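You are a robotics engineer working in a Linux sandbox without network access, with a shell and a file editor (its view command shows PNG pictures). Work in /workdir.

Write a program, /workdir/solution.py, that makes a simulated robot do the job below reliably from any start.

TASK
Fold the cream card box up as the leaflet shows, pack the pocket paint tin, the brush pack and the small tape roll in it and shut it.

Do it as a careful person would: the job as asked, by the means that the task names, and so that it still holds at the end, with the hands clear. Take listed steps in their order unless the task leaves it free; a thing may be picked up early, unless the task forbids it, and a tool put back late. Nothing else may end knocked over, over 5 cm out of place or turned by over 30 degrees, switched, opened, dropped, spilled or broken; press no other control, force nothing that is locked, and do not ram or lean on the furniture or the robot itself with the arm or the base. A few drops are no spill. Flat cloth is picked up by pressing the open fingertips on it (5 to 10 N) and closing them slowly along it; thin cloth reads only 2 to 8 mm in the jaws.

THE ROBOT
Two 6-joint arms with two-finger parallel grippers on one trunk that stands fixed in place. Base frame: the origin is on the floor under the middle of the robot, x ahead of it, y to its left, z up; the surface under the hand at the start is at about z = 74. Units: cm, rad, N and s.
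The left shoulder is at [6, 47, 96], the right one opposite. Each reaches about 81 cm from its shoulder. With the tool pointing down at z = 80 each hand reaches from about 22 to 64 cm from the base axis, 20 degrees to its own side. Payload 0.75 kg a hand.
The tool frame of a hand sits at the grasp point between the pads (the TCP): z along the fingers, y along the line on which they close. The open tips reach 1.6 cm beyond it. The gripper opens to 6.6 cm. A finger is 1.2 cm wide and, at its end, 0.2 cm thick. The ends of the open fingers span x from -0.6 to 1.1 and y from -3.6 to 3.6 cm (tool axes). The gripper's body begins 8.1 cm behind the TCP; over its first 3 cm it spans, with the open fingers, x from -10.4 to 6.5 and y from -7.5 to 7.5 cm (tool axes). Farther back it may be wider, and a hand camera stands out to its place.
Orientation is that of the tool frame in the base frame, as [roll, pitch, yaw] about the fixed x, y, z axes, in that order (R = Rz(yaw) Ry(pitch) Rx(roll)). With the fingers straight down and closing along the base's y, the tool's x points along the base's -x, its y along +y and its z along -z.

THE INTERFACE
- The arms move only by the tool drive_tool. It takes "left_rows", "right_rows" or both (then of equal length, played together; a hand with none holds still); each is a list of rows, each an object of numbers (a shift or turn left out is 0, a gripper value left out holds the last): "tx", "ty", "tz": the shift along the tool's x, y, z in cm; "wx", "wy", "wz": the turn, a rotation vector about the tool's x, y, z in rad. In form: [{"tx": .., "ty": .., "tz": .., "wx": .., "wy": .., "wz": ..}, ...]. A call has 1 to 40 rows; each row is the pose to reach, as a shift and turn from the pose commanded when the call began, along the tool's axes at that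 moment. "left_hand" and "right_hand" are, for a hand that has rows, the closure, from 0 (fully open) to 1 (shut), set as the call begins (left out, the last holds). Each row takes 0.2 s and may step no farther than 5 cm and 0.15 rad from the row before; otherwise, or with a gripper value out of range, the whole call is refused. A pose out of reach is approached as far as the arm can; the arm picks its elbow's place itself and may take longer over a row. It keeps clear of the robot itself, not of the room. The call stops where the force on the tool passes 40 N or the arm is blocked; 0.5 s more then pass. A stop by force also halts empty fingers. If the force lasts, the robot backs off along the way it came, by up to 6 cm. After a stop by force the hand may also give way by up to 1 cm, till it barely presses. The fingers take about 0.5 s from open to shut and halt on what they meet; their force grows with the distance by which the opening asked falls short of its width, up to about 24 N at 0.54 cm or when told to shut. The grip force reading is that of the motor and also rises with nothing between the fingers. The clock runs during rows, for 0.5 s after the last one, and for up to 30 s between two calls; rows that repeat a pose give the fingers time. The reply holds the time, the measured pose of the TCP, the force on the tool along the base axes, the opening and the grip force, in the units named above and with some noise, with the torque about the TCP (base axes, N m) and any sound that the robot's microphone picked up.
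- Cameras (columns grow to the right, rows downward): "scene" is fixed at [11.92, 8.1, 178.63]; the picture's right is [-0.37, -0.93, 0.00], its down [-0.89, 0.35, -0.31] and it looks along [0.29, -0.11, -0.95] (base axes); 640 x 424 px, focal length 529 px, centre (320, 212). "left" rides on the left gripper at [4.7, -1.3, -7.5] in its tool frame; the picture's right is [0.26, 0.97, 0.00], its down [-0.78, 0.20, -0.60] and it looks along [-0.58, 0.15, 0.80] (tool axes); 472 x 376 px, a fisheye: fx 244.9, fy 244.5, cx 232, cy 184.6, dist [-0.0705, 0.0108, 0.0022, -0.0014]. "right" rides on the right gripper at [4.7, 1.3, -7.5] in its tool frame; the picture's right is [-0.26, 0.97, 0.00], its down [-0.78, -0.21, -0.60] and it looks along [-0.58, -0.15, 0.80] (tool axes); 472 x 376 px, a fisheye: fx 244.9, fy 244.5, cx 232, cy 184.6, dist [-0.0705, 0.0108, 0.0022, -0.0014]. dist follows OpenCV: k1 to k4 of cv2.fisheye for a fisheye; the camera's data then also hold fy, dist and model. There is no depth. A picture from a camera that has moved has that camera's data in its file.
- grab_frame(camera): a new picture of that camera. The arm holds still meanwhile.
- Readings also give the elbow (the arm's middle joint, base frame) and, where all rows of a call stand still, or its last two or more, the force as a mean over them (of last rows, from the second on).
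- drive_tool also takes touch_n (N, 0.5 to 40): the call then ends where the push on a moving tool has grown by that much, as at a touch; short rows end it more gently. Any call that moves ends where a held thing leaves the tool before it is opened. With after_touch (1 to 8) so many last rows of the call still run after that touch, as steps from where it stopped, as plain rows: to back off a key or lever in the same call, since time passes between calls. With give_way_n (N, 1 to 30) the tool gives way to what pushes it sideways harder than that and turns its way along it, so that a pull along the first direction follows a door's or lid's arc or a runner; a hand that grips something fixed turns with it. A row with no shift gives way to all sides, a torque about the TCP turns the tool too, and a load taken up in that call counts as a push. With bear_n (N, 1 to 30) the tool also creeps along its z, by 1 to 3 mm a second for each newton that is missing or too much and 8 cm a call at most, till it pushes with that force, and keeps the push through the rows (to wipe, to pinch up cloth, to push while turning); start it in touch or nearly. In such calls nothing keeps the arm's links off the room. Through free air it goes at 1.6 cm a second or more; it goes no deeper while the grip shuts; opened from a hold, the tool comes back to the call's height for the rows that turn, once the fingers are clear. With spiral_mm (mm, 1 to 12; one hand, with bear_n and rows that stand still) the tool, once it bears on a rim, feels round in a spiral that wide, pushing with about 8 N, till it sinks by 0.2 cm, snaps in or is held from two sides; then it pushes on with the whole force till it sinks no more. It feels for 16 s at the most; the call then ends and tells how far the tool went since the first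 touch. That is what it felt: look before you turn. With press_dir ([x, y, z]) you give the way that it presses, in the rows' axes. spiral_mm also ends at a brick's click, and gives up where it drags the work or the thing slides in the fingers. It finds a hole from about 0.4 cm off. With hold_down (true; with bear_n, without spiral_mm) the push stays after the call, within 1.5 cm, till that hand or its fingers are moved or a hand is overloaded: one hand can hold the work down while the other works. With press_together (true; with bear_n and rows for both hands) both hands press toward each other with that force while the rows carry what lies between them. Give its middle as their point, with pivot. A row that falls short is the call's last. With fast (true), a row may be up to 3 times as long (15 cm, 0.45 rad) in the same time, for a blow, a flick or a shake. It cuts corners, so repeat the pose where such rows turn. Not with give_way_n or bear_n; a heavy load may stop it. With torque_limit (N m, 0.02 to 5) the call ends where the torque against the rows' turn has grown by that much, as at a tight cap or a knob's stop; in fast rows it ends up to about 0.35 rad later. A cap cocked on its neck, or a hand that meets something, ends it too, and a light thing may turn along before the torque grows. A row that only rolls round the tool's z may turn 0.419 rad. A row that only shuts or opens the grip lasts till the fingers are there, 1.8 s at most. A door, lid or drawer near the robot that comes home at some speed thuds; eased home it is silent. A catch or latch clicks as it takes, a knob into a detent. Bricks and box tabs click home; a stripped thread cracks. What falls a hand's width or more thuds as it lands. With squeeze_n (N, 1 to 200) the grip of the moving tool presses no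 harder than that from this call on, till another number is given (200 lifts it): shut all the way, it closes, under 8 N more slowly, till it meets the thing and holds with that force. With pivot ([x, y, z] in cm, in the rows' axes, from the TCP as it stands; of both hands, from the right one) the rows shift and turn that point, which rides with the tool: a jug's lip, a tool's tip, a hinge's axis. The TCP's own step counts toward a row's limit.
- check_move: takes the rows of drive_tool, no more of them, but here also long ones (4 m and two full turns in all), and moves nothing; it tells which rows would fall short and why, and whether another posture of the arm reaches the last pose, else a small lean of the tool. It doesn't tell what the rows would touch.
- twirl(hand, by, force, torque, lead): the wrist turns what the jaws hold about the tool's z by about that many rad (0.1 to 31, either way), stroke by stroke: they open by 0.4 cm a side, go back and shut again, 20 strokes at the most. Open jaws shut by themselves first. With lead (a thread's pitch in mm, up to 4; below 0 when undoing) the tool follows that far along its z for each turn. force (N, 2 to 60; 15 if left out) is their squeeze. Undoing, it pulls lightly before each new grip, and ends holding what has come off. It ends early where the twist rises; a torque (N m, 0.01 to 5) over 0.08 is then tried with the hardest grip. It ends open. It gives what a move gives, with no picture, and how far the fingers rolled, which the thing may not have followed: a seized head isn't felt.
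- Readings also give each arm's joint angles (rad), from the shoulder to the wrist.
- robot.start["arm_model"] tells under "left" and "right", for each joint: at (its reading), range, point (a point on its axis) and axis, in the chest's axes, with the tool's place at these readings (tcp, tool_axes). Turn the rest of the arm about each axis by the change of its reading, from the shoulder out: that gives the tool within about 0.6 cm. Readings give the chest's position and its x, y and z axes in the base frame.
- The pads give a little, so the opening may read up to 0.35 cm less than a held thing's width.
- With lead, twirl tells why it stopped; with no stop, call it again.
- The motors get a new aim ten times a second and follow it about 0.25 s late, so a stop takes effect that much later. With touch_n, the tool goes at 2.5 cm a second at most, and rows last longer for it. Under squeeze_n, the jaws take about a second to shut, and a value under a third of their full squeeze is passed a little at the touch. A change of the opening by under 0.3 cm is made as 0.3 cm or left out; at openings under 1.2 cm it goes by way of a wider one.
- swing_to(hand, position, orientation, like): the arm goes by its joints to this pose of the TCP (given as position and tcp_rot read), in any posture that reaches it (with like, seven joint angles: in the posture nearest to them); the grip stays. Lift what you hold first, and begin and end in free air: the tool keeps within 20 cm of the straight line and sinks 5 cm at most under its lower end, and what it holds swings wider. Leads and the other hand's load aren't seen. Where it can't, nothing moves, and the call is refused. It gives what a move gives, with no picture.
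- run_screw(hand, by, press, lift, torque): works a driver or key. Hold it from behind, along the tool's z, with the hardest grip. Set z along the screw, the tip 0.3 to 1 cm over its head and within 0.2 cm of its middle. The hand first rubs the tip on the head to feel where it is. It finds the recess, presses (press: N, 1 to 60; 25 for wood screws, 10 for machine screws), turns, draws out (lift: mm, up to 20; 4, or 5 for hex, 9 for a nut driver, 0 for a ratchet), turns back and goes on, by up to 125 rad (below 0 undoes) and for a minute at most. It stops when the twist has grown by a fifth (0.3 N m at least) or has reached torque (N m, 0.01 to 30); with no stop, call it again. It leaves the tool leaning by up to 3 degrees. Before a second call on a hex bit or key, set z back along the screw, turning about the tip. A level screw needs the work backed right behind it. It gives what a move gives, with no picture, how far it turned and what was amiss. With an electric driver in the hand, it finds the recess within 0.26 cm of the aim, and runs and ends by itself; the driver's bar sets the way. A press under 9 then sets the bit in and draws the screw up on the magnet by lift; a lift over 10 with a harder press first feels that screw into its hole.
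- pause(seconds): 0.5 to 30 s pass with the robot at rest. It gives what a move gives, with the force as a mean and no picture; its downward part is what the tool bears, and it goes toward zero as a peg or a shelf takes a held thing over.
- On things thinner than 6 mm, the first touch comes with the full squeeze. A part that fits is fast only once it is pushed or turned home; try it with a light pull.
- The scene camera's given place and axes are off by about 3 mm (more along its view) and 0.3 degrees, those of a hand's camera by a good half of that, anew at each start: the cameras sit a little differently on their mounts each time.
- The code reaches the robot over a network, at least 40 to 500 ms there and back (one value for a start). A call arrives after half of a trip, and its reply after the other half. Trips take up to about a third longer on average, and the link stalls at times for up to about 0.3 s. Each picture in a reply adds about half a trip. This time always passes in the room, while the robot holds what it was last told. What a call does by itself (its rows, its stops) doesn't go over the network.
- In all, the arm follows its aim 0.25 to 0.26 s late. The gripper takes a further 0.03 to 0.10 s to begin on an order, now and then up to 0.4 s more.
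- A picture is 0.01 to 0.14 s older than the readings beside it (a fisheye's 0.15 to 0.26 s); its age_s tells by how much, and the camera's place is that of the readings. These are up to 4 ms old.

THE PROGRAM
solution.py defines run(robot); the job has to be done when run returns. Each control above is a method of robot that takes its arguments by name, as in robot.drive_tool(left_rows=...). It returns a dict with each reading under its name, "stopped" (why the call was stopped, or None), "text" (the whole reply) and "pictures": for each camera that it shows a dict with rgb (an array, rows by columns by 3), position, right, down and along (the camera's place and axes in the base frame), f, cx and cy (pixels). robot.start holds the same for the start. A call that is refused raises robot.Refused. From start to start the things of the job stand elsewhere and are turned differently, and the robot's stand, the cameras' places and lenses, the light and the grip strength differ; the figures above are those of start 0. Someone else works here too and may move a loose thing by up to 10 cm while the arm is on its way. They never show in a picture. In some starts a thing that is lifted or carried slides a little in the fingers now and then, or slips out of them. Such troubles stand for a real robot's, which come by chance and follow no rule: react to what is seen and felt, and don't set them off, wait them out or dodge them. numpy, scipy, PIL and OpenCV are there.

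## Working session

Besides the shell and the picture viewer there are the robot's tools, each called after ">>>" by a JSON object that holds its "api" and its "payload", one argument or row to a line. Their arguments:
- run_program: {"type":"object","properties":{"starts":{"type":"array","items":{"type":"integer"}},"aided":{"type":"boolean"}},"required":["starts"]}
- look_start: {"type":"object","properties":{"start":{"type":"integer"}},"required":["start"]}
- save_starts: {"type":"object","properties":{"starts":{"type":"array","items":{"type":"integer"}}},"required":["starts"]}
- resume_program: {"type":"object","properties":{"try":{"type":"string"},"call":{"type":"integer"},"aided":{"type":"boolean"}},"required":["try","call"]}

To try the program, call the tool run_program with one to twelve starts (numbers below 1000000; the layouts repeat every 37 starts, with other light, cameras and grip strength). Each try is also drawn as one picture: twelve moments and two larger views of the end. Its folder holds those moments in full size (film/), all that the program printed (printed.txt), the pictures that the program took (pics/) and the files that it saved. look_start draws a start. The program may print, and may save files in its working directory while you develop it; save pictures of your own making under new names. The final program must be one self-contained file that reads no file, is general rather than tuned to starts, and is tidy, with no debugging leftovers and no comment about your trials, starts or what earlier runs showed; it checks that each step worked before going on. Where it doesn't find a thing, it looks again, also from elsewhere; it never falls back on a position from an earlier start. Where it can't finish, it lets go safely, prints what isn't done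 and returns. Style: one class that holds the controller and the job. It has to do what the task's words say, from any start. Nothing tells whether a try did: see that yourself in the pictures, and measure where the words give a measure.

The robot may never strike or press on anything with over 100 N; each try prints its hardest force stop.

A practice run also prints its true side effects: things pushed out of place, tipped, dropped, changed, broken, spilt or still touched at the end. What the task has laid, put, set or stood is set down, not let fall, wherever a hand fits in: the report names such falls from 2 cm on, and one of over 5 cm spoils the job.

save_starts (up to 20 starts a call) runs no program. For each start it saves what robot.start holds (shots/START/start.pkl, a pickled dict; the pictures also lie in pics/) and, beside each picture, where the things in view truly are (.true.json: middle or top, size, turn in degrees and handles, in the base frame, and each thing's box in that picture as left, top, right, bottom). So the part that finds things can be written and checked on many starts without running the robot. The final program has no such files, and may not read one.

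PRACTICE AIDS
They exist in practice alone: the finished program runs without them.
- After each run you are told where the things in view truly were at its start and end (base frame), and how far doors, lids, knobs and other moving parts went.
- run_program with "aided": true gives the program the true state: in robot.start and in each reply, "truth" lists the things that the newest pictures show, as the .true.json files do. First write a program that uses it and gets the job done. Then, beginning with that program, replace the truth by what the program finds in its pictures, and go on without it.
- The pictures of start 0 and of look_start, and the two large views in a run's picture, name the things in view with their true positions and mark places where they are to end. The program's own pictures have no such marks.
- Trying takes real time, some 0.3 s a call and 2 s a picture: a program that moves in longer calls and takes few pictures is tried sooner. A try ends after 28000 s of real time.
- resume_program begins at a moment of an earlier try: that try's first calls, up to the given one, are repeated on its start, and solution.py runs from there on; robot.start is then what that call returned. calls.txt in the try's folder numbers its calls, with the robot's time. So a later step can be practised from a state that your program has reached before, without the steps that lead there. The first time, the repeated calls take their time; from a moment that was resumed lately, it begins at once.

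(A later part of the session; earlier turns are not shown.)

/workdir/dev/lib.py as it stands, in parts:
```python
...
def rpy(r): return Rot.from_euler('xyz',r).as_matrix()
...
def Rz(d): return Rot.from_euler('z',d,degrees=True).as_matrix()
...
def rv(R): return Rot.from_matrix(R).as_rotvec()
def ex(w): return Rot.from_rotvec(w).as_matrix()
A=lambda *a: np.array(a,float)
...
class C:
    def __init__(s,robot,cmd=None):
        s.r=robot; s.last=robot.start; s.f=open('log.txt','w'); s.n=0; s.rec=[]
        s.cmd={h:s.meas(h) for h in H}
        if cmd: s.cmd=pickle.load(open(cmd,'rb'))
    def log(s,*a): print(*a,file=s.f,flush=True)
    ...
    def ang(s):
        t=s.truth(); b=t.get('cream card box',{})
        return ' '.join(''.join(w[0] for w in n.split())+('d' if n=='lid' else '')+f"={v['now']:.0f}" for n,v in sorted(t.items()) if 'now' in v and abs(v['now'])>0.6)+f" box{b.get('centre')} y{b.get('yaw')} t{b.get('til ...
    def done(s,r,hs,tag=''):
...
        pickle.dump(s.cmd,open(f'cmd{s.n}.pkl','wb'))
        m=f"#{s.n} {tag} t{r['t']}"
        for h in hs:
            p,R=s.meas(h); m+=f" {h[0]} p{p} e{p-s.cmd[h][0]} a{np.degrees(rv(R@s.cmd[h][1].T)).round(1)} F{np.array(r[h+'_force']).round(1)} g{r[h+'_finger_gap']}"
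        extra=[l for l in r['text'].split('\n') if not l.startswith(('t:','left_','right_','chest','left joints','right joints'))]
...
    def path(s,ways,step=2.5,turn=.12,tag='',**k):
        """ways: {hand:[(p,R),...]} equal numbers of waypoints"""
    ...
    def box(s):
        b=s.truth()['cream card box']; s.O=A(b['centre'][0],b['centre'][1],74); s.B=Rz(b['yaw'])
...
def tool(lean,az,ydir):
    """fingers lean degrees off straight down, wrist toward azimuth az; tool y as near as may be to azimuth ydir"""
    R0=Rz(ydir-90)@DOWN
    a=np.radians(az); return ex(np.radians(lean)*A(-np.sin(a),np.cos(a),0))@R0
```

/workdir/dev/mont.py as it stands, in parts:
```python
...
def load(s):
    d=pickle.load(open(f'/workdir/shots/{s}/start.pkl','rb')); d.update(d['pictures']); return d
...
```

```bash
cd /workdir/runs; d=$(ls -d 0* | tail -1); sed 's/box\[.*t0//' $d/log.txt; ls $d/pics
```

```text
#1  t2.2 l p[39.63  7.73 81.55] e[-0.27 -0.27 -0.45] a[ 0.4  0.4 -0.3] F[ 5.1 -6.4 -1.9] g0.0   
#2  t3.6 l p[40.01  7.42 79.14] e[ 0.11 -0.58  1.14] a[-0.9 -0.6 -0.3] F[ 2.6 -2.1  2.9] g0.0   
#3  t4.8 l p[40.02  7.43 78.09] e[ 0.12 -0.57  1.09] a[-1.  -0.5 -0.2] F[ 0.4 -1.7  3.4] g0.0   
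#4  t5.9 l p[39.97  7.5  77.44] e[ 0.07 -0.5   0.94] a[-1.  -0.5 -0.1] F[ 1.5 -2.5  3. ] g0.0   
#5  t7.1 l p[39.96  7.51 77.12] e[ 0.06 -0.49  0.92] a[-1.  -0.5 -0.1] F[ 2.2 -1.7  3.1] g0.0   
#6  t8.3 l p[39.91  7.59 76.76] e[ 0.01 -0.41  0.86] a[-0.9 -0.6 -0.1] F[1.4 0.3 3.2] g0.0   
#7  t9.4 l p[39.89  7.61 76.45] e[-0.01 -0.39  0.85] a[-0.8 -0.4 -0.2] F[-1.1  0.   3.4] g0.0   
#8  t10.6 l p[39.85  7.64 76.17] e[-0.05 -0.36  0.87] a[-0.7 -0.4 -0.1] F[-1.4  1.2  4.2] g0.0   
#9  t11.8 l p[39.86  7.63 76.11] e[-0.04 -0.37  1.11] a[-0.8 -0.4 -0.1] F[-5.1  5.7  8.1] g0.0   
#10  t12.9 l p[40.05  7.45 76.05] e[ 0.15 -0.55  1.55] a[-1.2 -0.6 -0. ] F[-7.7  7.7 14.7] g0.0   
#11  t14.0 l p[40.17  7.29 76.03] e[ 0.27 -0.71  2.03] a[-1.7 -1.   0. ] F[-6.8  7.8 16.5] g0.0   
#12  t15.2 l p[40.33  7.12 76.  ] e[ 0.43 -0.88  2.5 ] a[-2.1 -1.4  0. ] F[-8.4 10.1 20.4] g0.0   
#13  t16.4 l p[40.34  7.1  76.01] e[ 0.44 -0.9   2.01] a[-2.1 -1.4  0.1] F[-5.9  5.3 15. ] g0.0   
#14  t17.5 l p[40.34  7.09 76.03] e[ 0.44 -0.91  1.53] a[-1.8 -1.4  0.1] F[-1.4 -0.1  8.6] g0.0   
#15  t18.6 l p[40.29  7.16 76.05] e[ 0.39 -0.84  1.05] a[-1.6 -1.4  0. ] F[ 2.3 -4.8  3.9] g0.0   
#16  t19.8 l p[40.16  7.31 76.08] e[ 0.26 -0.69  0.58] a[-1.1 -1.   0. ] F[ 5.  -7.   0.6] g0.0   
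#17  t20.9 l p[40.    7.52 76.09] e[ 0.1  -0.48  0.09] a[-0.7 -0.4 -0.1] F[ 6.1 -6.1 -1.3] g0.0   
#18  t22.1 l p[39.82  7.72 76.12] e[-0.08 -0.28 -0.38] a[-0.2  0.  -0.1] F[ 6.6 -6.3 -3.8] g0.0   
#19  t23.2 l p[39.58  7.96 76.13] e[-0.32 -0.04 -0.87] a[ 0.3  0.4 -0.2] F[ 5.8 -6.3 -6.1] g0.0   
#20  t24.4 l p[39.64  8.06 77.19] e[-0.26  0.06 -0.81] a[ 0.3  0.5 -0.2] F[ 5.8 -5.9 -6. ] g0.0   
#21 touch t26.4 l p[39.81  7.96 76.99] e[-0.09 -0.04  2.99] a[-0.1  0.1 -0.1] F[ 0.8 -0.9 -1.6] g0.0   stopped in row 5 (left hand): the force on the tool changed by as much as was asked; the commanded pose now lies on the row's line, as far along as the tool got stopped in row 5 (left hand): the force on the tool changed by as much as was asked; the commanded pose now lies on the row's line, as far along as the tool got
#22 still t27.5 l p[39.81  7.96 77.  ] e[-0.09 -0.04  3.  ] a[-0.1  0.1 -0.1] F[ 0.9 -0.7 -1.9] g0.0   
#23 up2 t28.6 l p[39.58  8.15 78.03] e[-0.32  0.15  2.03] a[0.6 0.8 0.1] F[ 2.4 -2.2 -4.9] g0.0   
#24 bear t31.6 l p[40.27  6.61 76.78] e[ 0.37 -1.39  0.78] a[-0.4 -0.   0.1] F[-5.7  5.5  3.7] g0.0   
#25  t34.5 r p[ 40.24 -20.23  84.57] e[ 0.34 -0.23  0.57] a[ 0.2 -0.8  0.2] F[2.1 0.8 2.9] g6.6   
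#26  t34.5 l p[40.76  5.85 76.07] e[ 0.86 -2.15  0.07] a[-0.9 -0.4  0.2] F[-6.   6.8  9.3] g0.0   
000_left.json
000_left.png
000_right.json
000_right.png
000_scene.json
000_scene.png
032_right.json
032_right.png
```

```bash
cd /workdir/dev; python3 - <<'E'
import re
s=open('lib.py').read()
s=s.replace("s.last=r; s.n+=1","s.last={**s.last,**r}; r=s.last; s.n+=1\n        s.rec.append(({k:v for k,v in r.items() if k not in('pictures','text','arm_model')},dict(s.cmd),tag)); pickle.dump(s.rec,open('rec.pkl','wb'))")
s=s.replace("s.n=0\n","s.n=0; s.rec=[]\n",1)
s=s.replace("s.log(m,s.ang(),r['stopped'] or '',*extra)","s.log(m,s.ang(),*[e[:150] for e in extra])")
open('lib.py','w').write(s)
E
cat > kin.py <<'E'
import numpy as np
from scipy.spatial.transform import Rotation as Rot
def ax(a,t):
    K=np.array([[0,-a[2],a[1]],[a[2],0,-a[0]],[-a[1],a[0],0]]); return np.eye(3)+np.sin(t)*K+(1-np.cos(t))*K@K
class Kin:
    def __init__(s,start,h):
        m=start['arm_model'][h]; s.idx=[i for i,r in enumerate(m['range']) if r[1]>r[0]]
        s.q0=np.array(m['at'])[s.idx]; s.lim=np.array(m['range'])[s.idx]
        s.pt=np.array(m['point'])[s.idx]+[0,0,96]; a=np.array(m['axis'])[s.idx]; s.ax=a/np.linalg.norm(a,axis=1,keepdims=True)
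        s.p0=np.array(m['tcp'])+[0,0,96]; s.R0=Rot.from_matrix(np.array(m['tool_axes']).T).as_matrix()
    def fk(s,q,jac=False):
        R=np.eye(3); t=np.zeros(3); P=[];Z=[]
        for i in range(6):
            P.append(R@s.pt[i]+t); Z.append(R@s.ax[i])
            Ri=ax(s.ax[i],q[i]-s.q0[i]); t=t+R@(s.pt[i]-Ri@s.pt[i]); R=R@Ri
        p=R@s.p0+t; R=R@s.R0
        if not jac: return p,R
        P=np.array(P);Z=np.array(Z); return p,R,np.vstack([np.cross(Z,p-P).T,Z.T])
    def ik(s,p,R,q):
        q=np.array(q,float); W=np.r_[1,1,1,20,20,20]
        for _ in range(60):
            p1,R1,J=s.fk(q,True); e=np.r_[p-p1,Rot.from_matrix(R@R1.T).as_rotvec()]*W
            if np.linalg.norm(e)<1e-3: break
            J=J*W[:,None]; d=np.linalg.solve(J.T@J+0.3*np.eye(6),J.T@e); d*=min(1,.3/np.abs(d).max())
            q=np.clip(q+d,s.lim[:,0],s.lim[:,1])
        return q,np.linalg.norm(e)
E
cd ..; cat > solution.py <<'E'
import sys,time; sys.path.insert(0,'/workdir/dev')
from lib import *
def run(robot):
    c=C(robot); c.box(); pickle.dump({k:v for k,v in robot.start.items() if k!='pictures'},open('start.pkl','wb'))
    rng=np.random.default_rng(0); t0=time.time()
    for L,R_ in [((A(35,22,86),tool(10,130,90)),(A(35,-22,86),tool(10,-130,90))),((A(45,14,84),tool(35,100,150)),(A(45,-12,84),tool(40,-120,30)))]:
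        c.path({'left':[L],'right':[R_]},left_hand=1.,right_hand=1.)
        for i in range(22):
            w={}
            for h,b in (('left',L),('right',R_)):
                w[h]=[(b[0]+rng.uniform(-3,3,3),ex(rng.uniform(-.12,.12,3))@b[1])]
            c.path(w,step=[0.5,1.5,2.5][i%3],tag='rnd')
            if i%4==0:
                c.path({h:[c.cmd[h]]*10 for h in H},tag='still')
    print(time.time()-t0)
    r=robot.grab_frame(camera='left'); print(r.keys(), r['text'])
    r=robot.pause(seconds=1); print(r.keys(), r['text'])
    r=robot.check_move(left_rows=[{'tx':-50}]); print(r.keys(), r['text'])
E
```

```text
(no output)
```

>>> {"api": "run_program", "payload": {
  "starts": [13]
}}

```text
start 13: the program crashed; ended at 0 s after 0 calls; force stops 0; side effects: none; picture: runs/005_start13/film.png
truly, at the start (base frame, cm): cream card box middle [39.9, 2.0, 74.1], turned 0.0 degrees; pocket paint tin middle [62.4, -29.0, 74.8], turned -166.0 degrees; cream card box inside top [39.9, 2.2, 74.3], turned 0.0 degrees; brush pack middle [41.8, -26.2, 74.8], turned 32.0 degrees; small tape roll middle [28.0, -22.1, 74.9], turned 157.0 degrees; cream card box left side middle [28.8, 2.1, 74.1], turned to 0.0 degrees (shut 90.0, open 0.0); cream card box front wall middle [39.9, -8.6, 74.1], turned to -0.0 degrees (shut 90.0, open 0.0); cream card box back wall middle [39.9, 12.7, 74.1], turned to -0.0 degrees (shut 90.0, open 0.0); cream card box left front ear middle [28.8, -8.7, 74.1], turned to -0.0 degrees (shut 90.0, open 0.0); cream card box left back ear middle [28.8, 12.7, 74.1], turned to 0.0 degrees (shut 90.0, open 0.0); cream card box wall top middle [39.9, -11.4, 74.1], turned to -0.0 degrees (shut 90.0, open 0.0); cream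 card box right side middle [51.0, 2.0, 74.1], turned to 0.0 degrees (shut 90.0, open 0.0); cream card box inner wall middle [39.9, -14.1, 74.1], turned to 0.0 degrees (shut 90.0, open 0.0); cream card box right front ear middle [51.0, -8.7, 74.1], turned to -0.0 degrees (shut 90.0, open 0.0); cream card box right back ear middle [51.0, 12.6, 74.1], turned to 0.0 degrees (shut 90.0, open 0.0); cream card box lid middle [40.0, 22.8, 74.1], turned to 0.0 degrees (shut 90.0, open 0.0)
truly, at the end (base frame, cm): cream card box middle [39.9, 2.0, 74.1], turned 0.0 degrees; pocket paint tin middle [62.4, -29.0, 74.8], turned -166.0 degrees; cream card box inside top [39.9, 2.2, 74.3], turned 0.0 degrees; brush pack middle [41.8, -26.2, 74.8], turned 32.0 degrees; small tape roll middle [28.0, -22.1, 74.9], turned 157.0 degrees; cream card box left side middle [28.8, 2.1, 74.1], turned to 0.0 degrees (shut 90.0, open 0.0); cream card box front wall middle [39.9, -8.6, 74.1], turned to -0.0 degrees (shut 90.0, open 0.0); cream card box back wall middle [39.9, 12.7, 74.1], turned to -0.0 degrees (shut 90.0, open 0.0); cream card box left front ear middle [28.8, -8.7, 74.1], turned to -0.0 degrees (shut 90.0, open 0.0); cream card box left back ear middle [28.8, 12.7, 74.1], turned to 0.0 degrees (shut 90.0, open 0.0); cream card box wall top middle [39.9, -11.4, 74.1], turned to -0.0 degrees (shut 90.0, open 0.0); cream card box right side middle [51.0, 2.0, 74.1], turned to 0.0 degrees (shut 90.0, open 0.0); cream card box inner wall middle [39.9, -14.1, 74.1], turned to 0.0 degrees (shut 90.0, open 0.0); cream card box right front ear middle [51.0, -8.7, 74.1], turned to -0.0 degrees (shut 90.0, open 0.0); cream card box right back ear middle [51.0, 12.6, 74.1], turned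 to 0.0 degrees (shut 90.0, open 0.0); cream card box lid middle [40.0, 22.8, 74.1], turned to 0.0 degrees (shut 90.0, open 0.0)
truly, parts that move: cream card box left side turns from 90 (shut) to 0 (open) degrees: 0 at the start, 0 to 0 on the way, 0 at the end; cream card box front wall turns from 90 (shut) to 0 (open) degrees: -0 at the start, -0 to -0 on the way, -0 at the end; cream card box back wall turns from 90 (shut) to 0 (open) degrees: -0 at the start, -0 to -0 on the way, -0 at the end; cream card box left front ear turns from 90 (shut) to 0 (open) degrees: -0 at the start, -0 to -0 on the way, -0 at the end; cream card box left back ear turns from 90 (shut) to 0 (open) degrees: 0 at the start, 0 to 0 on the way, 0 at the end; cream card box wall top turns from 90 (shut) to 0 (open) degrees: -0 at the start, -0 to -0 on the way, -0 at the end; cream card box right side turns from 90 (shut) to 0 (open) degrees: 0 at the start, 0 to 0 on the way, 0 at the end; cream card box inner wall turns from 90 (shut) to 0 (open) degrees: 0 at the start, 0 to 0 on the way, 0 at the end
Traceback (most recent call last):
  File "solution.py", line 4, in run
    c=C(robot); c.box(); pickle.dump({k:v for k,v in robot.start.items() if k!='pictures'},open('start.pkl','wb'))
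                ~~~~~^^
  File "/workdir/dev/lib.py", line 67, in box
    b=s.truth()['cream card box']; s.O=A(b['centre'][0],b['centre'][1],74); s.B=Rz(b['yaw'])
      ~~~~~~~~~^^^^^^^^^^^^^^^^^^
KeyError: 'cream card box'
```

>>> {"api": "run_program", "payload": {
  "starts": [13],
  "aided": true
}}

```text
start 13: the program ran to its end; ended at 137 s after 61 calls; force stops 0; side effects: none; picture: runs/006_start13/film.png
truly, at the start (base frame, cm): cream card box middle [39.9, 2.0, 74.1], turned 0.0 degrees; pocket paint tin middle [62.4, -29.0, 74.8], turned -166.0 degrees; cream card box inside top [39.9, 2.2, 74.3], turned 0.0 degrees; brush pack middle [41.8, -26.2, 74.8], turned 32.0 degrees; small tape roll middle [28.0, -22.1, 74.9], turned 157.0 degrees; cream card box left side middle [28.8, 2.1, 74.1], turned to 0.0 degrees (shut 90.0, open 0.0); cream card box front wall middle [39.9, -8.6, 74.1], turned to -0.0 degrees (shut 90.0, open 0.0); cream card box back wall middle [39.9, 12.7, 74.1], turned to -0.0 degrees (shut 90.0, open 0.0); cream card box left front ear middle [28.8, -8.7, 74.1], turned to -0.0 degrees (shut 90.0, open 0.0); cream card box left back ear middle [28.8, 12.7, 74.1], turned to 0.0 degrees (shut 90.0, open 0.0); cream card box wall top middle [39.9, -11.4, 74.1], turned to -0.0 degrees (shut 90.0, open 0.0); cream card box right side middle [51.0, 2.0, 74.1], turned to 0.0 degrees (shut 90.0, open 0.0); cream card box inner wall middle [39.9, -14.1, 74.1], turned to 0.0 degrees (shut 90.0, open 0.0); cream card box right front ear middle [51.0, -8.7, 74.1], turned to -0.0 degrees (shut 90.0, open 0.0); cream card box right back ear middle [51.0, 12.6, 74.1], turned to 0.0 degrees (shut 90.0, open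 0.0); cream card box lid middle [40.0, 22.8, 74.1], turned to 0.0 degrees (shut 90.0, open 0.0)
truly, at the end (base frame, cm): cream card box middle [39.9, 2.0, 74.1], turned 0.0 degrees; pocket paint tin middle [62.4, -29.0, 74.8], turned -166.0 degrees; cream card box inside top [39.9, 2.2, 74.3], turned 0.0 degrees; brush pack middle [41.8, -26.2, 74.8], turned 32.0 degrees; small tape roll middle [28.0, -22.1, 74.9], turned 157.0 degrees; cream card box inner wall middle [39.9, -14.1, 74.1], turned to 0.0 degrees (shut 90.0, open 0.0); cream card box wall top middle [39.9, -11.4, 74.1], turned to -0.0 degrees (shut 90.0, open 0.0); cream card box back wall middle [39.9, 12.7, 74.1], turned to -0.0 degrees (shut 90.0, open 0.0); cream card box front wall middle [39.9, -8.6, 74.1], turned to -0.0 degrees (shut 90.0, open 0.0); cream card box right back ear middle [51.0, 12.6, 74.1], turned to 0.0 degrees (shut 90.0, open 0.0); cream card box lid middle [40.0, 22.8, 74.1], turned to 0.0 degrees (shut 90.0, open 0.0); cream card box right lid wing middle [50.0, 23.1, 74.1], turned to 0.0 degrees (shut 90.0, open 0.0); cream card box right front ear middle [51.0, -8.7, 74.1], turned to -0.0 degrees (shut 90.0, open 0.0); cream card box right side middle [51.0, 2.0, 74.1], turned to 0.0 degrees (shut 90.0, open 0.0); cream card box left front ear middle [28.8, -8.7, 74.1], turned to -0.0 degrees (shut 90.0, open 0.0); cream card box left back ear middle [28.8, 12.7, 74.1], turned to 0.0 degrees (shut 90.0, open 0.0)
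truly, parts that move: cream card box left side turns from 90 (shut) to 0 (open) degrees: 0 at the start, 0 to 0 on the way, 0 at the end; cream card box front wall turns from 90 (shut) to 0 (open) degrees: -0 at the start, -0 to -0 on the way, -0 at the end; cream card box back wall turns from 90 (shut) to 0 (open) degrees: -0 at the start, -0 to -0 on the way, -0 at the end; cream card box left front ear turns from 90 (shut) to 0 (open) degrees: -0 at the start, -0 to -0 on the way, -0 at the end; cream card box left back ear turns from 90 (shut) to 0 (open) degrees: 0 at the start, 0 to 0 on the way, 0 at the end; cream card box wall top turns from 90 (shut) to 0 (open) degrees: -0 at the start, -0 to -0 on the way, -0 at the end; cream card box right side turns from 90 (shut) to 0 (open) degrees: 0 at the start, 0 to 0 on the way, 0 at the end; cream card box inner wall turns from 90 (shut) to 0 (open) degrees: 0 at the start, 0 to 0 on the way, 0 at the end
53.616926431655884
dict_keys(['stopped', 'text', 'taken', 'truth', 'pictures']) taken
dict_keys(['stopped', 'text', 't', 'left_position', 'left_tcp_rot', 'left_force', 'left_mean force', 'left_wrist_torque', 'left_finger_gap', 'left_grasp_force', 'left_joint angles', 'left_elbow', 'right_position', 'right_tcp_rot', 'right_force', 'right_mean force', 'right_wrist_torque', 'right_finger_gap', 'right_grasp_force', 'right_joint angles', 'right_elbow', 'chest position', 'chest axes', 'truth', 'pictures']) t: 136.1
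left_position: [44.41, 15.5, 83.32]
left_tcp_rot: [-2.643, -0.498, -2.211]
left_force: [5.2, -3.8, -4.2]
left_mean force: [5.98, -4.02, -4.67]
left_wrist_torque: [0.1, -0.15, 0.12]
left_finger_gap: 0.0
left_grasp_force: 22.6
left_joint angles: [0.49, 0.482, 0.0, 1.869, 1.082, 0.583, 0.675]
left_elbow: [22.9, 38.0, 119.79]
right_position: [42.79, -14.89, 82.63]
right_tcp_rot: [2.519, -0.389, 2.162]
right_force: [5.7, 4.9, -4.0]
right_mean force: [6.48, 5.14, -4.77]
right_wrist_torque: [0.02, -0.03, 0.04]
right_finger_gap: 0.0
right_grasp_force: 23.2
right_joint angles: [0.59, 0.426, 0.0, 2.032, 1.494, 0.318, 0.312]
right_elbow: [20.82, -37.1, 120.89]
chest position: [-0.01, 0.01, 96.0]
chest axes: [[1.0, 0.0, 0.0], [0.0, 1.0, 0.0], [0.0, 0.0, 1.0]]
dict_keys(['stopped', 'text', 'left hand would fall short', 'truth', 'pictures']) left hand would fall short: row 1 (row 1: joint 2 at its end (1 is at the shoulder); short by 15.3 cm and 0.0 rad; no clear posture reaches the last pose from here)
```

```bash
cd /workdir/dev; cat > ident.py <<'E'
import pickle,glob,sys,numpy as np
from kin import *
np.set_printoptions(precision=1,suppress=True,linewidth=200)
d=sorted(glob.glob('/workdir/runs/0*'))[-1]
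st=pickle.load(open(d+'/start.pkl','rb')); rec=pickle.load(open(d+'/rec.pkl','rb'))
for h in ('left','right'):
    k=Kin(st,h); prev=None; fe=[]
    for r,cmd,tag in rec:
        q=np.array(r[h+'_joint angles'])[k.idx]; p,R=k.fk(q); fe.append(p-r[h+'_position'])
        qm,_=k.ik(np.array(r[h+'_position']),Rot.from_euler('xyz',r[h+'_tcp_rot']).as_matrix(),q)
        qc,e=k.ik(*cmd[h],q)
        if prev is not None and h=='left': print(tag.ljust(5),'dq',(1000*(qm-prev)).round(),'err',(1000*(qc-qm)).round(),'F',r[h+'_force'])
        prev=qm
    print(h,'fk',np.mean(fe,0).round(2)*10,np.std(fe,0)*10)
E
python3 ident.py
```

```text
rnd   dq [-46.  55.  -2. 211. -75. -96.] err [-2. 17. -6. -8. -7.  7.] F [-5.9, 4.0, 2.1]
still dq [-0.  1. -2.  0. -0. -1.] err [-1. 16. -3. -8. -7.  8.] F [-3.9, 2.5, 2.3]
rnd   dq [  10.   -2. -142.  -64.  187.    4.] err [  1.   1. -17.  -9.  11.   3.] F [-2.5, 2.5, -3.3]
rnd   dq [  72.  -34.  -10. -236.  134.  227.] err [  2. -18.  -6. -15.   9.   6.] F [1.5, -1.0, -5.0]
rnd   dq [-106. -124.  184.  156. -167. -281.] err [ -6. -15.   9.  -5.  -9.  -2.] F [6.9, -4.8, -1.7]
rnd   dq [  -3.   -7.   43.  104.   11. -127.] err [  3. -10.   7. -11.  -0.  11.] F [6.5, -4.9, -3.0]
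still dq [ 2. -1.  3. -1. -1.  2.] err [  1.  -9.   4. -11.   1.   9.] F [5.4, -3.8, -2.4]
rnd   dq [ 150.  133.  -41. -280. -191.  473.] err [  3.  21. -16. -16.   5.  12.] F [-4.2, 4.8, 1.9]
rnd   dq [-135.  -83.   43.  137.   85. -154.] err [ -6. -11.   2.  -9.   7.   3.] F [6.3, -6.5, -3.7]
rnd   dq [ 119.   -9.  -22. -261.   42.  223.] err [  3. -11. -10. -12.  11.  10.] F [0.0, 0.0, -6.3]
rnd   dq [ -47.  -63.   14.  144.   71. -257.] err [ -7. -11.   6.  -3.   6.  -6.] F [5.4, -5.0, -2.7]
still dq [-2. -1.  1.  3.  2. -3.] err [ -6. -10.   4.  -6.   4.  -3.] F [4.4, -5.1, -2.5]
rnd   dq [ -79.   -2.   61.  320. -112. -340.] err [  0.  16.   2. -12.  -4.   5.] F [0.0, -1.2, 3.7]
rnd   dq [ 109.   16. -106. -303.   47.  361.] err [  6.  14.  -8. -15.  10.  15.] F [-5.6, 5.3, -0.6]
rnd   dq [-114.  160.  -79.  155.    6. -117.] err [ -1.  20. -13.  -5.   9.   4.] F [-5.9, 3.3, 0.3]
rnd   dq [  71.  -22.  132. -219. -101.  263.] err [  4. -14.   7. -17.  -4.  16.] F [6.4, -4.4, -1.9]
still dq [ 1. -2.  5. -1. -4. -0.] err [  3. -13.   2. -16.  -1.  17.] F [5.7, -3.7, -2.7]
rnd   dq [ -33.  -20. -152.  239.   57. -284.] err [ -4.  -6. -15.  -9.   8.   4.] F [-2.7, 0.2, -3.7]
rnd   dq [  45.   38.   -4. -265.   48.  153.] err [  2.  27. -13. -13.  15.   9.] F [-1.1, 2.4, 1.1]
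rnd   dq [ -25.   68.  -50.  169.   23. -136.] err [ -2.  21. -15.  -9.   9.   8.] F [-6.0, 5.3, 1.7]
rnd   dq [ 114. -149.   82. -202.  -48.  386.] err [  5. -17.   3. -12.   7.  12.] F [6.2, -5.6, -0.9]
still dq [ 1. -1.  1. -0.  0.  1.] err [  3. -16.   2. -12.   7.  11.] F [5.6, -5.3, -2.1]
rnd   dq [-161.  -40.   60.  300.  -12. -353.] err [ -6. -20.  10.  -3.   5.  -2.] F [6.3, -5.8, -1.6]
rnd   dq [   9.  112. -208.  -93.  256.  -60.] err [  1.  19. -14.  -8.  11.  -3.] F [-6.8, 5.3, -0.4]
rnd   dq [  50.  -21.  120.  -22. -199.  202.] err [  4. -14.   7. -17.  -8.  17.] F [7.1, -5.1, -1.6]
rnd   dq [ -59. -106.  125.   72.   36. -147.] err [ -1. -18.  10. -11.   5.  10.] F [5.5, -5.2, -2.6]
still dq [-1. -5.  6.  2.  1. -2.] err [  1. -14.   4. -13.   5.  12.] F [4.7, -5.0, -3.7]
rnd   dq [ -71.  144. -159.   59.   25. -223.] err [ -2.  16. -10. -16.   6.   6.] F [-7.6, 4.0, -0.3]
      dq [ -38.  249. -192.  661. -209.  572.] err [  1.  10.  -8. -15.  -5.  20.] F [-6.3, 4.6, 2.1]
rnd   dq [ -24.    9.    6.  173.   67. -263.] err [ -2.  12.   5. -11.  -5.   6.] F [-0.1, -1.1, 1.8]
still dq [-0.  1.  1.  1.  1.  0.] err [ -1.  10.   4. -12.  -5.   6.] F [-1.2, -1.1, 2.0]
rnd   dq [  55.   -3. -156. -489.   12.  642.] err [  3.  -5. -11. -26.   6.  23.] F [-4.6, 3.6, -2.5]
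rnd   dq [ -19.   52.  100.  514.  -75. -546.] err [ -1.  12.   7. -12. -11.  11.] F [1.8, -1.1, 3.9]
rnd   dq [ -19.   29.  -33. -278.  -37.  296.] err [ -1.  12.  -6. -23.  -6.  18.] F [-8.5, 3.2, 1.6]
rnd   dq [ -45.   -1.  -16.  162.  167. -210.] err [ -1. -14.  -9.  -6.   1.   1.] F [-3.6, 1.4, -2.5]
still dq [-1. -1. -2.  3.  2. -2.] err [ -0. -13.  -7.  -9.  -1.   4.] F [-3.1, 0.5, -1.7]
rnd   dq [  72.    2.    9. -154. -143.  107.] err [  3.  -1.   4. -13. -15.  11.] F [2.3, -0.6, 0.3]
rnd   dq [  -7.  -27.  111.  151. -158. -131.] err [ -0. -26.   8. -15. -11.  15.] F [8.3, -4.5, -5.3]
rnd   dq [ -88. -131.   84.   57.  202.   -8.] err [ -2. -22.   3. -13.  -2.  14.] F [7.4, -4.5, -4.4]
rnd   dq [  22.  107. -130.    2.  -11. -180.] err [  3.  11.  -7. -18.  -9.  10.] F [-7.0, 4.2, 3.5]
still dq [ 1.  1. -4. -3.  0.  1.] err [  2.  10.  -4. -15.  -9.   9.] F [-5.4, 4.1, 2.5]
rnd   dq [  73. -104.  140. -179. -117.  250.] err [  4. -20.   4. -22. -10.  21.] F [9.0, -4.4, -3.4]
rnd   dq [ -90.  115. -180.   26.  182.   88.] err [  1.  14. -11. -19.  -3.  22.] F [-9.2, 3.2, 2.1]
rnd   dq [ 124.    2.   36.   74. -240.    2.] err [  6.  -8.   4. -22. -15.  21.] F [5.3, -2.7, -1.2]
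rnd   dq [ -40.  -87.    8. -214.  288.  200.] err [ -2. -22.  -5. -18.   5.  18.] F [3.1, -3.6, -3.4]
still dq [-1. -2.  0.  2.  2. -1.] err [ -0. -20.  -5. -20.   3.  20.] F [3.2, -2.2, -4.6]
rnd   dq [  -5.   28.   -2.  231.  -96. -252.] err [ -2.  17.  -8.   2. -16.  -4.] F [-6.8, 3.3, 2.6]
rnd   dq [ -35.    4.  -28. -128.   32.   13.] err [  1.  16. -13. -21.  -2.  16.] F [-9.3, 4.0, 1.1]
rnd   dq [ -19.    1.   84.  105.  -60. -188.] err [ -1.  -4.   9. -15.  -9.   7.] F [4.4, -1.6, 1.1]
rnd   dq [  28.  171. -304. -259.  206.  330.] err [  3.  16. -17. -18.   7.  16.] F [-8.6, 4.8, 1.3]
still dq [ 0.  2. -3. -0.  2. -1.] err [  3.  14. -14. -17.   5.  17.] F [-7.8, 3.8, 0.9]
rnd   dq [ -64.  -81.  298.  418. -136. -461.] err [ -2. -30.  15.  -1. -16.  -2.] F [8.4, -3.3, -5.3]
rnd   dq [  71.  -81.   25. -131.  -92.  292.] err [  4. -21.   2. -19.  -9.  14.] F [6.2, -3.2, -4.6]
rnd   dq [  2. -13.  -0. -28. -49.  77.] err [  5. -19.  -2. -21. -10.  21.] F [6.5, -2.6, -4.4]
rnd   dq [  85.    1.   -1. -242.    9.  288.] err [  2.   7.  -8. -25.   4.  24.] F [-3.8, 2.2, -0.6]
still dq [ 0.  0. -0. -0.  1. -3.] err [  2.   7.  -8. -25.   3.  27.] F [-2.5, 2.2, -0.1]
rnd   dq [-112.   -6.   65.  418.  -14. -591.] err [ -4. -18.   5.  -2.  -3.  -5.] F [7.2, -5.7, -4.9]
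left fk [-0.  -0.1  0.1] [0.3 0.3 0.4]
right fk [ 0.   0.  -0.1] [0.3 0.2 0.3]
```

```bash
cd /workdir/dev; cat > ident2.py <<'E'
import pickle,glob,sys,numpy as np
from kin import *
np.set_printoptions(precision=2,suppress=True,linewidth=200)
d='/workdir/runs/006_start13'
st=pickle.load(open(d+'/start.pkl','rb')); rec=pickle.load(open(d+'/rec.pkl','rb'))
DOWN=np.diag([-1.,1,-1])
for h in ('left','right'):
  k=Kin(st,h); p0=np.array(st[h+'_position']); R0=Rot.from_euler('xyz',st[h+'_tcp_rot']).as_matrix(); print(p0,st[h+'_tcp_rot'])
  for name,Rs in (('meas',R0),('down',DOWN)):
    X=[];Y=[];D=[];prev=None
    for r,cmd,tag in rec:
        q=np.array(r[h+'_joint angles'])[k.idx]
        qm,_=k.ik(np.array(r[h+'_position']),Rot.from_euler('xyz',r[h+'_tcp_rot']).as_matrix(),q)
        G=Rs@R0.T
        qc,e=k.ik(p0+G@(cmd[h][0]-p0),G@cmd[h][1],q); J=k.fk(qm,True)[2]
        tau=-(J.T@np.r_[np.array(r[h+'_force'])/100,r[h+'_wrist_torque']])
        X.append(qc-qm);Y.append(tau); D.append(qm-prev if prev is not None else qm*0); prev=qm
    X=np.array(X);Y=np.array(Y);D=np.array(D)
    print(h,name)
    for j in range(6):
        a=np.polyfit(X[:,j],Y[:,j],1); up=X[D[:,j]>.02,j]*1e3; dn=X[D[:,j]<-.02,j]*1e3
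        print('  j',j,'K %.1f off %.1f mrad res %.3f Nm'%(a[0],-1e3*a[1]/a[0],np.std(Y[:,j]-np.polyval(a,X[:,j]))),'up %.1f+-%.1f dn %.1f+-%.1f'%(up.mean(),up.std(),dn.mean(),dn.std()))
E
python3 ident2.py
```

```text
[35.36  1.04 96.76] [3.128, -0.009, 3.14]
left meas
  j 0 K 49.1 off 2.5 mrad res 0.554 Nm up 3.5+-1.1 dn -2.3+-2.4
  j 1 K 24.1 off 12.5 mrad res 0.729 Nm up 16.8+-4.6 dn -18.7+-5.1
  j 2 K 222.1 off -2.4 mrad res 0.887 Nm up 6.2+-3.3 dn -11.9+-3.4
  j 3 K -7.9 off -9.7 mrad res 0.206 Nm up -9.7+-5.8 dn -17.0+-4.9
  j 4 K -14.1 off 8.9 mrad res 1.189 Nm up 5.7+-5.2 dn -8.1+-6.1
  j 5 K -0.8 off 26.2 mrad res 0.034 Nm up 16.1+-4.9 dn 3.9+-5.8
left down
  j 0 K 48.0 off 2.1 mrad res 0.553 Nm up 3.3+-1.2 dn -2.9+-2.4
  j 1 K 25.4 off 14.5 mrad res 0.716 Nm up 19.6+-4.5 dn -15.9+-5.0
  j 2 K 205.8 off 5.7 mrad res 0.850 Nm up 14.4+-4.7 dn -3.5+-3.8
  j 3 K -2.5 off 18.7 mrad res 0.209 Nm up 14.8+-12.3 dn 0.5+-11.7
  j 4 K -62.0 off -18.5 mrad res 1.106 Nm up -16.5+-4.8 dn -25.7+-6.1
  j 5 K -0.9 off 5.5 mrad res 0.032 Nm up -1.1+-14.0 dn -17.0+-13.8
[ 43.75 -35.63 102.99] [-3.137, -0.01, -3.14]
right meas
  j 0 K 52.4 off 2.5 mrad res 0.389 Nm up 4.5+-2.3 dn -1.8+-2.6
  j 1 K 50.3 off 3.8 mrad res 0.852 Nm up 9.8+-2.5 dn -24.7+-4.7
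  j 2 K 196.0 off 2.0 mrad res 0.995 Nm up 10.8+-3.9 dn -7.9+-4.6
  j 3 K 0.1 off -363.0 mrad res 0.139 Nm up 20.7+-11.3 dn 10.1+-7.4
  j 4 K -41.7 off -2.1 mrad res 0.932 Nm up 6.8+-3.6 dn -2.9+-6.9
  j 5 K -1.0 off -11.0 mrad res 0.039 Nm up -8.6+-10.7 dn -13.8+-10.2
right down
  j 0 K 52.8 off 2.5 mrad res 0.388 Nm up 4.4+-2.4 dn -1.9+-2.6
  j 1 K 52.1 off 4.8 mrad res 0.830 Nm up 10.9+-2.2 dn -23.0+-5.4
  j 2 K 201.0 off 0.8 mrad res 0.955 Nm up 9.5+-3.7 dn -8.8+-4.6
  j 3 K -0.4 off 97.9 mrad res 0.139 Nm up 37.5+-26.4 dn 13.7+-15.8
  j 4 K -24.2 off -14.0 mrad res 0.949 Nm up -1.7+-6.1 dn -12.1+-9.6
  j 5 K -0.4 off -21.0 mrad res 0.040 Nm up -14.3+-19.8 dn -29.0+-23.5
```

```bash
cd /workdir/dev; cat > ctl.py <<'E'
import numpy as np, cv2, pickle, json, os
from scipy.spatial.transform import Rotation as Rot
from cam import *
from kin import Kin
from lib import rpy,DOWN,Rx,Ry,Rz,rv,ex,A,H,tool
PLAY=A(3,17.5,9,4,5.5,5)*1e-3
STIFF=A(100,200,200,40,40,20)
class C:
    """poses are (tip, R); tip = point between the finger ends"""
    TIP=A(0.25,0,1.6)
    def __init__(s,robot,resume=None):
        s.r=robot; s.last=dict(robot.start); s.f=open('log.txt','w'); s.n=0; s.rec=[]
        if resume:
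            st=pickle.load(open(resume,'rb')); s.__dict__.update(st)
        else:
            s.kin={h:Kin(robot.start,h) for h in H}
            s.aim={h:s.tcp(h) for h in H}; s.goal={h:s.meas(h) for h in H}; s.way={h:np.zeros(6) for h in H}
    def log(s,*a): print(*a,file=s.f,flush=True)
    def tcp(s,h): return np.array(s.last[h+'_position']),rpy(s.last[h+'_tcp_rot'])
    def meas(s,h): p,R=s.tcp(h); return p+R@s.TIP,R
    def q(s,h): k=s.kin[h]; return k.ik(*s.tcp(h),np.array(s.last[h+'_joint angles'])[k.idx])[0]
    def truth(s):
        return {t['name'].replace('cream card box ',''):t for t in s.last.get('truth',[])}
    def ang(s):
        t=s.truth(); b=t.get('cream card box',{})
        return ' '.join(''.join(w[0] for w in n.split())+('d' if n=='lid' else '')+f"={v['now']:.0f}" for n,v in sorted(t.items()) if 'now' in v and abs(v['now'])>0.6)+f" B{b.get('centre')},{b.get('yaw')},{b.get('tilt')}".replace(' ','')
    def done(s,r,hs,tag=''):
        s.last={**s.last,**r}; r=s.last; s.n+=1
        os.makedirs('st',exist_ok=True)
        pickle.dump({k:v for k,v in s.__dict__.items() if k not in('r','f','rec','last')}|{'last':{k:v for k,v in r.items() if k!='pictures'}},open(f'st/{s.n}.pkl','wb'))
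        m=f"#{s.n} {tag}"
        for h in hs:
            p,R=s.meas(h); B=getattr(s,'B',np.eye(3)); O=getattr(s,'O',0)
            m+=f" {h[0]}{B.T@(p-O)} e{B.T@(p-s.goal[h][0])} F{(B.T@np.array(r[h+'_force'])).round().astype(int)} g{r[h+'_finger_gap']}"
        extra=[l for l in r['text'].split('\n') if not l.startswith(('t:','left_','right_','chest','left joints','right joints','taken'))]
        s.log(' '.join(m.split()),s.ang(),*[e[:150] for e in extra])
    def path(s,ways,step=2.5,turn=.1,tag='',push={},free=True,wait=0,**k):
        n=max(len(w) for w in ways.values()); prev={h:s.goal[h] for h in ways}; seq={h:[] for h in ways}
        for i in range(n):
            m=1
            for h in ways:
                p,R=ways[h][min(i,len(ways[h])-1)]
                m=max(m,int(np.ceil(np.linalg.norm(p-prev[h][0])/step-1e-6)),int(np.ceil(np.linalg.norm(rv(prev[h][1].T@R))/turn-1e-6)))
            for h in ways:
                p,R=ways[h][min(i,len(ways[h])-1)]; p0,R0=prev[h]; w=rv(R0.T@R)
                seq[h]+=[(p0+(p-p0)*(j+1)/m,R0@ex(w*(j+1)/m)) for j in range(m)]; prev[h]=(np.array(p,float),R)
        aims={}; qs={}
        for h in ways:
            kin=s.kin[h]; q=s.q(h); Q=[q]
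            for p,R in seq[h]:
                q,e=kin.ik(p-R@s.TIP,R,q); Q.append(q)
                if e>.3: s.log('  reach',h,p,round(e,1))
            way=s.way[h].copy(); ref=Q[0].copy(); out=[]
            for i in range(len(Q)):
                nx=Q[min(i+1,len(Q)-1)]; d=nx-ref; mv=np.abs(d)>A(1,1,1.5,3,3,5)*1e-3
                way[mv]=np.sign(d[mv]); ref[mv]=nx[mv]
                J=kin.fk(Q[i],True)[2]; F=push.get(h,A(0,0,0))
                out.append(kin.fk(Q[i]+way*PLAY+J[:3].T@F/100/STIFF))
            aims[h]=out+[out[-1]]*wait; s.way[h]=way; s.goal[h]=prev[h]; qs[h]=Q
        N=len(next(iter(aims.values())))
        for i in range(0,N,40):
            a={}
            for h in ways:
                p0,R0=s.aim[h]
                a[h+'_rows']=[dict(zip(['tx','ty','tz','wx','wy','wz'],map(float,np.r_[R0.T@(p-p0),rv(R0.T@R)]))) for p,R in aims[h][i:i+40]]
            r=s.r.drive_tool(**a,**k); s.last={**s.last,**r}
            for h in ways: s.aim[h]=aims[h][i:i+40][-1]
            if r['stopped']:
                for h in ways: s.aim[h]=s.tcp(h); s.way[h]=np.zeros(6)
            elif free and i+40>=N:
                for h in ways:
                    if h in push: continue
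                    kin=s.kin[h]; q=s.q(h); qa=kin.ik(*s.aim[h],q)[0]; e=qa-q-s.way[h]*PLAY
                    moved=np.abs(q-qs[h][0])>.003
                    s.aim[h]=kin.fk(qa-np.where(moved,.7,.3)*e)
            s.done(r,list(ways),tag)
            if r['stopped']: break
        return r
    def go(s,h,p,R=None,hand=None,F=None,**k):
        if R is None: R=s.goal[h][1]
        if hand is not None: k[h+'_hand']=hand
        if F is not None: k['push']={h:np.array(F,float)}
        return s.path({h:[(np.array(p,float),R)]},**k)
    def rel(s,h,d,**k): return s.go(h,s.goal[h][0]+d,**k)
    def pic(s,cam,name=None):
        r=s.r.grab_frame(camera=cam); s.done(r,[],'pic '+cam); c=r['pictures'][cam]
        cv2.imwrite(f'p{s.n:03d}{cam[0]}.png',c['rgb'][:,:,::-1] if cam=='scene' else c['rgb'][::-1,::-1,::-1])
        return c
    def box(s):
        b=s.truth()['cream card box']; s.O=A(b['centre'][0],b['centre'][1],74); s.B=Rz(b['yaw'])
    def P(s,u,v,w=0): return s.O+s.B@A(u,v,w)
    def T(s,*a): return s.B@tool(*a)
E
cat > show.py <<'E'
import sys,glob,cv2,numpy as np
d=sorted(glob.glob('/workdir/runs/0*'))[-1]
a=sys.argv[1:]
if a and a[0].startswith('@'): d=glob.glob('/workdir/runs/'+a.pop(0)[1:]+'*')[0]
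fs=sorted(glob.glob(d+'/p[0-9]*.png'))
if a: fs=[f for f in fs if any(f.split('/')[-1][1:-4].lstrip('0').rstrip('lrs')==x or f[-5]==x for x in a)]
ims=[]
for f in fs[:16]:
    im=cv2.imread(f); im=cv2.resize(im,(int(im.shape[1]*376/im.shape[0]),376)); w=im.shape[1]; im=im[:,(w-472)//2:(w-472)//2+472].copy()
    cv2.putText(im,f.split('/')[-1][1:-4],(3,20),0,.7,(0,255,255),2); ims.append(im)
n=min(len(ims),4 if len(ims)>6 else 3)
while len(ims)%n: ims.append(ims[0]*0)
cv2.imwrite('/workdir/dev/a.png',np.vstack([np.hstack(ims[i:i+n]) for i in range(0,len(ims),n)]))
E
cat > lg <<'E'
#!/bin/bash
d=$(ls -d /workdir/runs/0* | tail -1); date; echo $d; cat $d/log.txt | tail -n ${1:-100}
E
chmod +x lg
cd ..; cat > solution.py <<'E'
import sys,time; sys.path.insert(0,'/workdir/dev')
from ctl import *
def run(robot):
    c=C(robot); c.box(); P=c.P
    c.go('left',P(0,0,6),c.T(30,100,180),hand=1.0)
    c.go('left',P(0,0,1.5),step=1)
    c.go('left',P(0,0,0.3),step=.4,F=(0,0,-10))
    R=c.T(50,-90,90); off=R@A(0,3.5,0)   # tool y points to +v and down? 
    if off[2]>0: off=-off
    c.log(off)
    c.go('right',P(0,-21,8)-off,R)
    c.go('right',P(0,-20,2)-off,step=1)
    c.go('right',P(0,-20,1)-off,step=.5)
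    c.go('right',P(0,-20,0)-off,step=.5,F=(0,0,-3))
    z=c.meas('right')[0][2]+off[2]-74
    c.pic('right'); c.pic('left')
    for v in [-19,-18.5,-18,-17.5,-17,-16]:
        c.go('right',P(0,v,z)-off,step=.3,F=(0,0,-2))
    c.pic('right'); c.pic('left');c.pic('scene')
    for w in [.5,1,2,3]:
        c.go('right',P(0,-16,z+w)-off,step=.3,free=False)
    c.pic('right'); c.pic('left');c.pic('scene')
E
```

```text
(no output)
```

>>> {"api": "run_program", "payload": {
  "starts": [13],
  "aided": true
}}

```text
start 13: the program ran to its end; ended at 40 s after 25 calls; force stops 0; side effects: kit box is still touched; picture: runs/007_start13/film.png
truly, at the start (base frame, cm): cream card box middle [39.9, 2.0, 74.1], turned 0.0 degrees; pocket paint tin middle [62.4, -29.0, 74.8], turned -166.0 degrees; cream card box inside top [39.9, 2.2, 74.3], turned 0.0 degrees; brush pack middle [41.8, -26.2, 74.8], turned 32.0 degrees; small tape roll middle [28.0, -22.1, 74.9], turned 157.0 degrees; cream card box left side middle [28.8, 2.1, 74.1], turned to 0.0 degrees (shut 90.0, open 0.0); cream card box front wall middle [39.9, -8.6, 74.1], turned to -0.0 degrees (shut 90.0, open 0.0); cream card box back wall middle [39.9, 12.7, 74.1], turned to -0.0 degrees (shut 90.0, open 0.0); cream card box left front ear middle [28.8, -8.7, 74.1], turned to -0.0 degrees (shut 90.0, open 0.0); cream card box left back ear middle [28.8, 12.7, 74.1], turned to 0.0 degrees (shut 90.0, open 0.0); cream card box wall top middle [39.9, -11.4, 74.1], turned to -0.0 degrees (shut 90.0, open 0.0); cream card box right side middle [51.0, 2.0, 74.1], turned to 0.0 degrees (shut 90.0, open 0.0); cream card box inner wall middle [39.9, -14.1, 74.1], turned to 0.0 degrees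 (shut 90.0, open 0.0); cream card box right front ear middle [51.0, -8.7, 74.1], turned to -0.0 degrees (shut 90.0, open 0.0); cream card box right back ear middle [51.0, 12.6, 74.1], turned to 0.0 degrees (shut 90.0, open 0.0); cream card box lid middle [40.0, 22.8, 74.1], turned to 0.0 degrees (shut 90.0, open 0.0)
truly, at the end (base frame, cm): cream card box middle [40.5, 2.8, 74.1], turned 1.0 degrees; pocket paint tin middle [62.4, -29.0, 74.8], turned -166.0 degrees; cream card box inside top [40.5, 2.9, 74.3], turned 1.0 degrees; brush pack middle [41.8, -26.2, 74.8], turned 32.0 degrees; small tape roll middle [28.0, -22.1, 74.9], turned 157.0 degrees; cream card box inner wall middle [40.7, -13.4, 74.2], turned to 0.4 degrees (shut 90.0, open 0.0); cream card box wall top middle [40.7, -10.6, 74.2], turned to 0.4 degrees (shut 90.0, open 0.0); cream card box front wall middle [40.6, -7.9, 74.2], turned to 0.0 degrees (shut 90.0, open 0.0); cream card box back wall middle [40.4, 13.4, 74.1], turned to 0.0 degrees (shut 90.0, open 0.0); cream card box left side middle [29.4, 2.7, 74.2], turned to 0.0 degrees (shut 90.0, open 0.0); cream card box right side middle [51.6, 2.9, 74.2], turned to 0.0 degrees (shut 90.0, open 0.0); cream card box left front ear middle [29.5, -8.1, 74.2], turned to 0.0 degrees (shut 90.0, open 0.0); cream card box right front ear middle [51.7, -7.9, 74.2], turned to 0.0 degrees (shut 90.0, open 0.0); cream card box left back ear middle [29.3, 13.2, 74.2], turned to 0.0 degrees (shut 90.0, open 0.0); cream card box right back ear middle [51.5, 13.4, 74.2], turned to 0.0 degrees (shut 90.0, open 0.0); cream card box lid middle [40.3, 23.5, 74.1], turned to -0.0 degrees (shut 90.0, open 0.0)
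truly, parts that move: cream card box left side turns from 90 (shut) to 0 (open) degrees: 0 at the start, 0 to 0 on the way, 0 at the end; cream card box front wall turns from 90 (shut) to 0 (open) degrees: -0 at the start, -0 to 1.1 on the way, 0 at the end; cream card box back wall turns from 90 (shut) to 0 (open) degrees: -0 at the start, -0 to -0 on the way, 0 at the end; cream card box left front ear turns from 90 (shut) to 0 (open) degrees: -0 at the start, -0 to -0 on the way, 0 at the end; cream card box left back ear turns from 90 (shut) to 0 (open) degrees: 0 at the start, 0 to 0 on the way, 0 at the end; cream card box wall top turns from 90 (shut) to 0 (open) degrees: -0 at the start, -0 to 5.7 on the way, 0.4 at the end; cream card box right side turns from 90 (shut) to 0 (open) degrees: 0 at the start, 0 to 0 on the way, 0 at the end; cream card box inner wall turns from 90 (shut) to 0 (open) degrees: 0 at the start, 0 to 5.7 on the way, 0.4 at the end
```

```bash
cd /workdir/dev; ./lg; python3 show.py
```

```text
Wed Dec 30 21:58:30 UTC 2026
/workdir/runs/007_start13
#1 l[-0.03 0.05 5.95] e[-0.03 0.05 -0.05] F[ 1 -2 3] g0.0 B[39.9,2.0,74.1],0.0,0
#2 l[-0.03 -0.39 1.72] e[-0.03 -0.39 0.22] F[-2 4 3] g0.0 B[39.9,2.0,74.1],0.0,0
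#3 l[-0.33 0.06 0.66] e[-0.33 0.06 0.36] F[-9 9 22] g0.0 B[39.9,2.0,74.1],0.0,0
[-0.   -2.25 -2.68]
#4 r[ -0.22 -18.94 10.42] e[-0.22 -0.19 -0.27] F[3 1 3] g6.6 B[40.0,2.0,74.1],0.0,0
#5 r[ 0.17 -17.6 4.56] e[ 0.17 0.15 -0.12] F[-5 -4 4] g6.6 B[40.0,2.0,74.1],0.0,0
#6 r[ 0.29 -17.88 3.64] e[ 0.29 -0.13 -0.04] F[-5 -2 4] g6.6 B[40.0,2.0,74.1],0.0,0
#7 r[ -0.19 -17.83 2.5 ] e[-0.19 -0.08 -0.18] F[-12 -10 13] g6.55 B[40.0,2.0,74.1],0.0,0
#8 pic right B[40.0,2.0,74.1],0.0,0
#9 pic left B[40.0,2.0,74.1],0.0,0
#10 r[ 0.28 -17.24 2.52] e[ 0.28 -0.49 0.01] F[ -9 -13 14] g6.58 B[40.0,1.9,74.1],0.0,0
#11 r[ 0.42 -16.91 2.56] e[ 0.42 -0.66 0.05] F[ -8 -15 15] g6.58 B[40.0,1.9,74.1],0.0,0
#12 r[ 0.53 -16.73 2.51] e[ 0.53 -0.98 0.01] F[-11 -21 18] g6.55 B[40.0,1.9,74.1],0.0,0
#13 r[ 0.82 -16.34 2.55] e[ 0.82 -1.09 0.05] F[ -8 -18 14] g6.6 B[40.1,2.0,74.1],0.0,0
#14 r[ 1.12 -16.05 2.53] e[ 1.12 -1.3 0.03] F[ -8 -20 15] g6.6 B[40.2,2.2,74.1],0.0,0
#15 r[ 1.49 -15.49 2.55] e[ 1.49 -1.74 0.05] F[ -7 -24 16] g6.6 B[40.5,2.8,74.1],1.0,0
#16 pic right B[40.5,2.8,74.1],1.0,0
#17 pic left B[40.5,2.8,74.1],1.0,0
#18 pic scene B[40.5,2.8,74.1],1.0,0
#19 r[ 1.49 -15.46 2.58] e[ 1.49 -1.71 -0.43] F[ 4 -16 -4] g6.6 B[40.5,2.8,74.1],1.0,0
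#20 r[ 0.96 -15.43 2.61] e[ 0.96 -1.68 -0.89] F[ 11 -12 -8] g6.6 B[40.5,2.8,74.1],1.0,0
#21 r[ 0.89 -15.32 3.75] e[ 0.89 -1.57 -0.76] F[ 10 -11 -5] g6.6 fw=1 iw=6 wt=6B[40.5,2.8,74.1],1.0,0
#22 r[ -0.41 -13.66 5.23] e[-0.41 0.09 -0.27] F[ 7 5 -7] g6.6 B[40.5,2.8,74.1],1.0,0
#23 pic right B[40.5,2.8,74.1],1.0,0
#24 pic left B[40.5,2.8,74.1],1.0,0
#25 pic scene B[40.5,2.8,74.1],1.0,0
```

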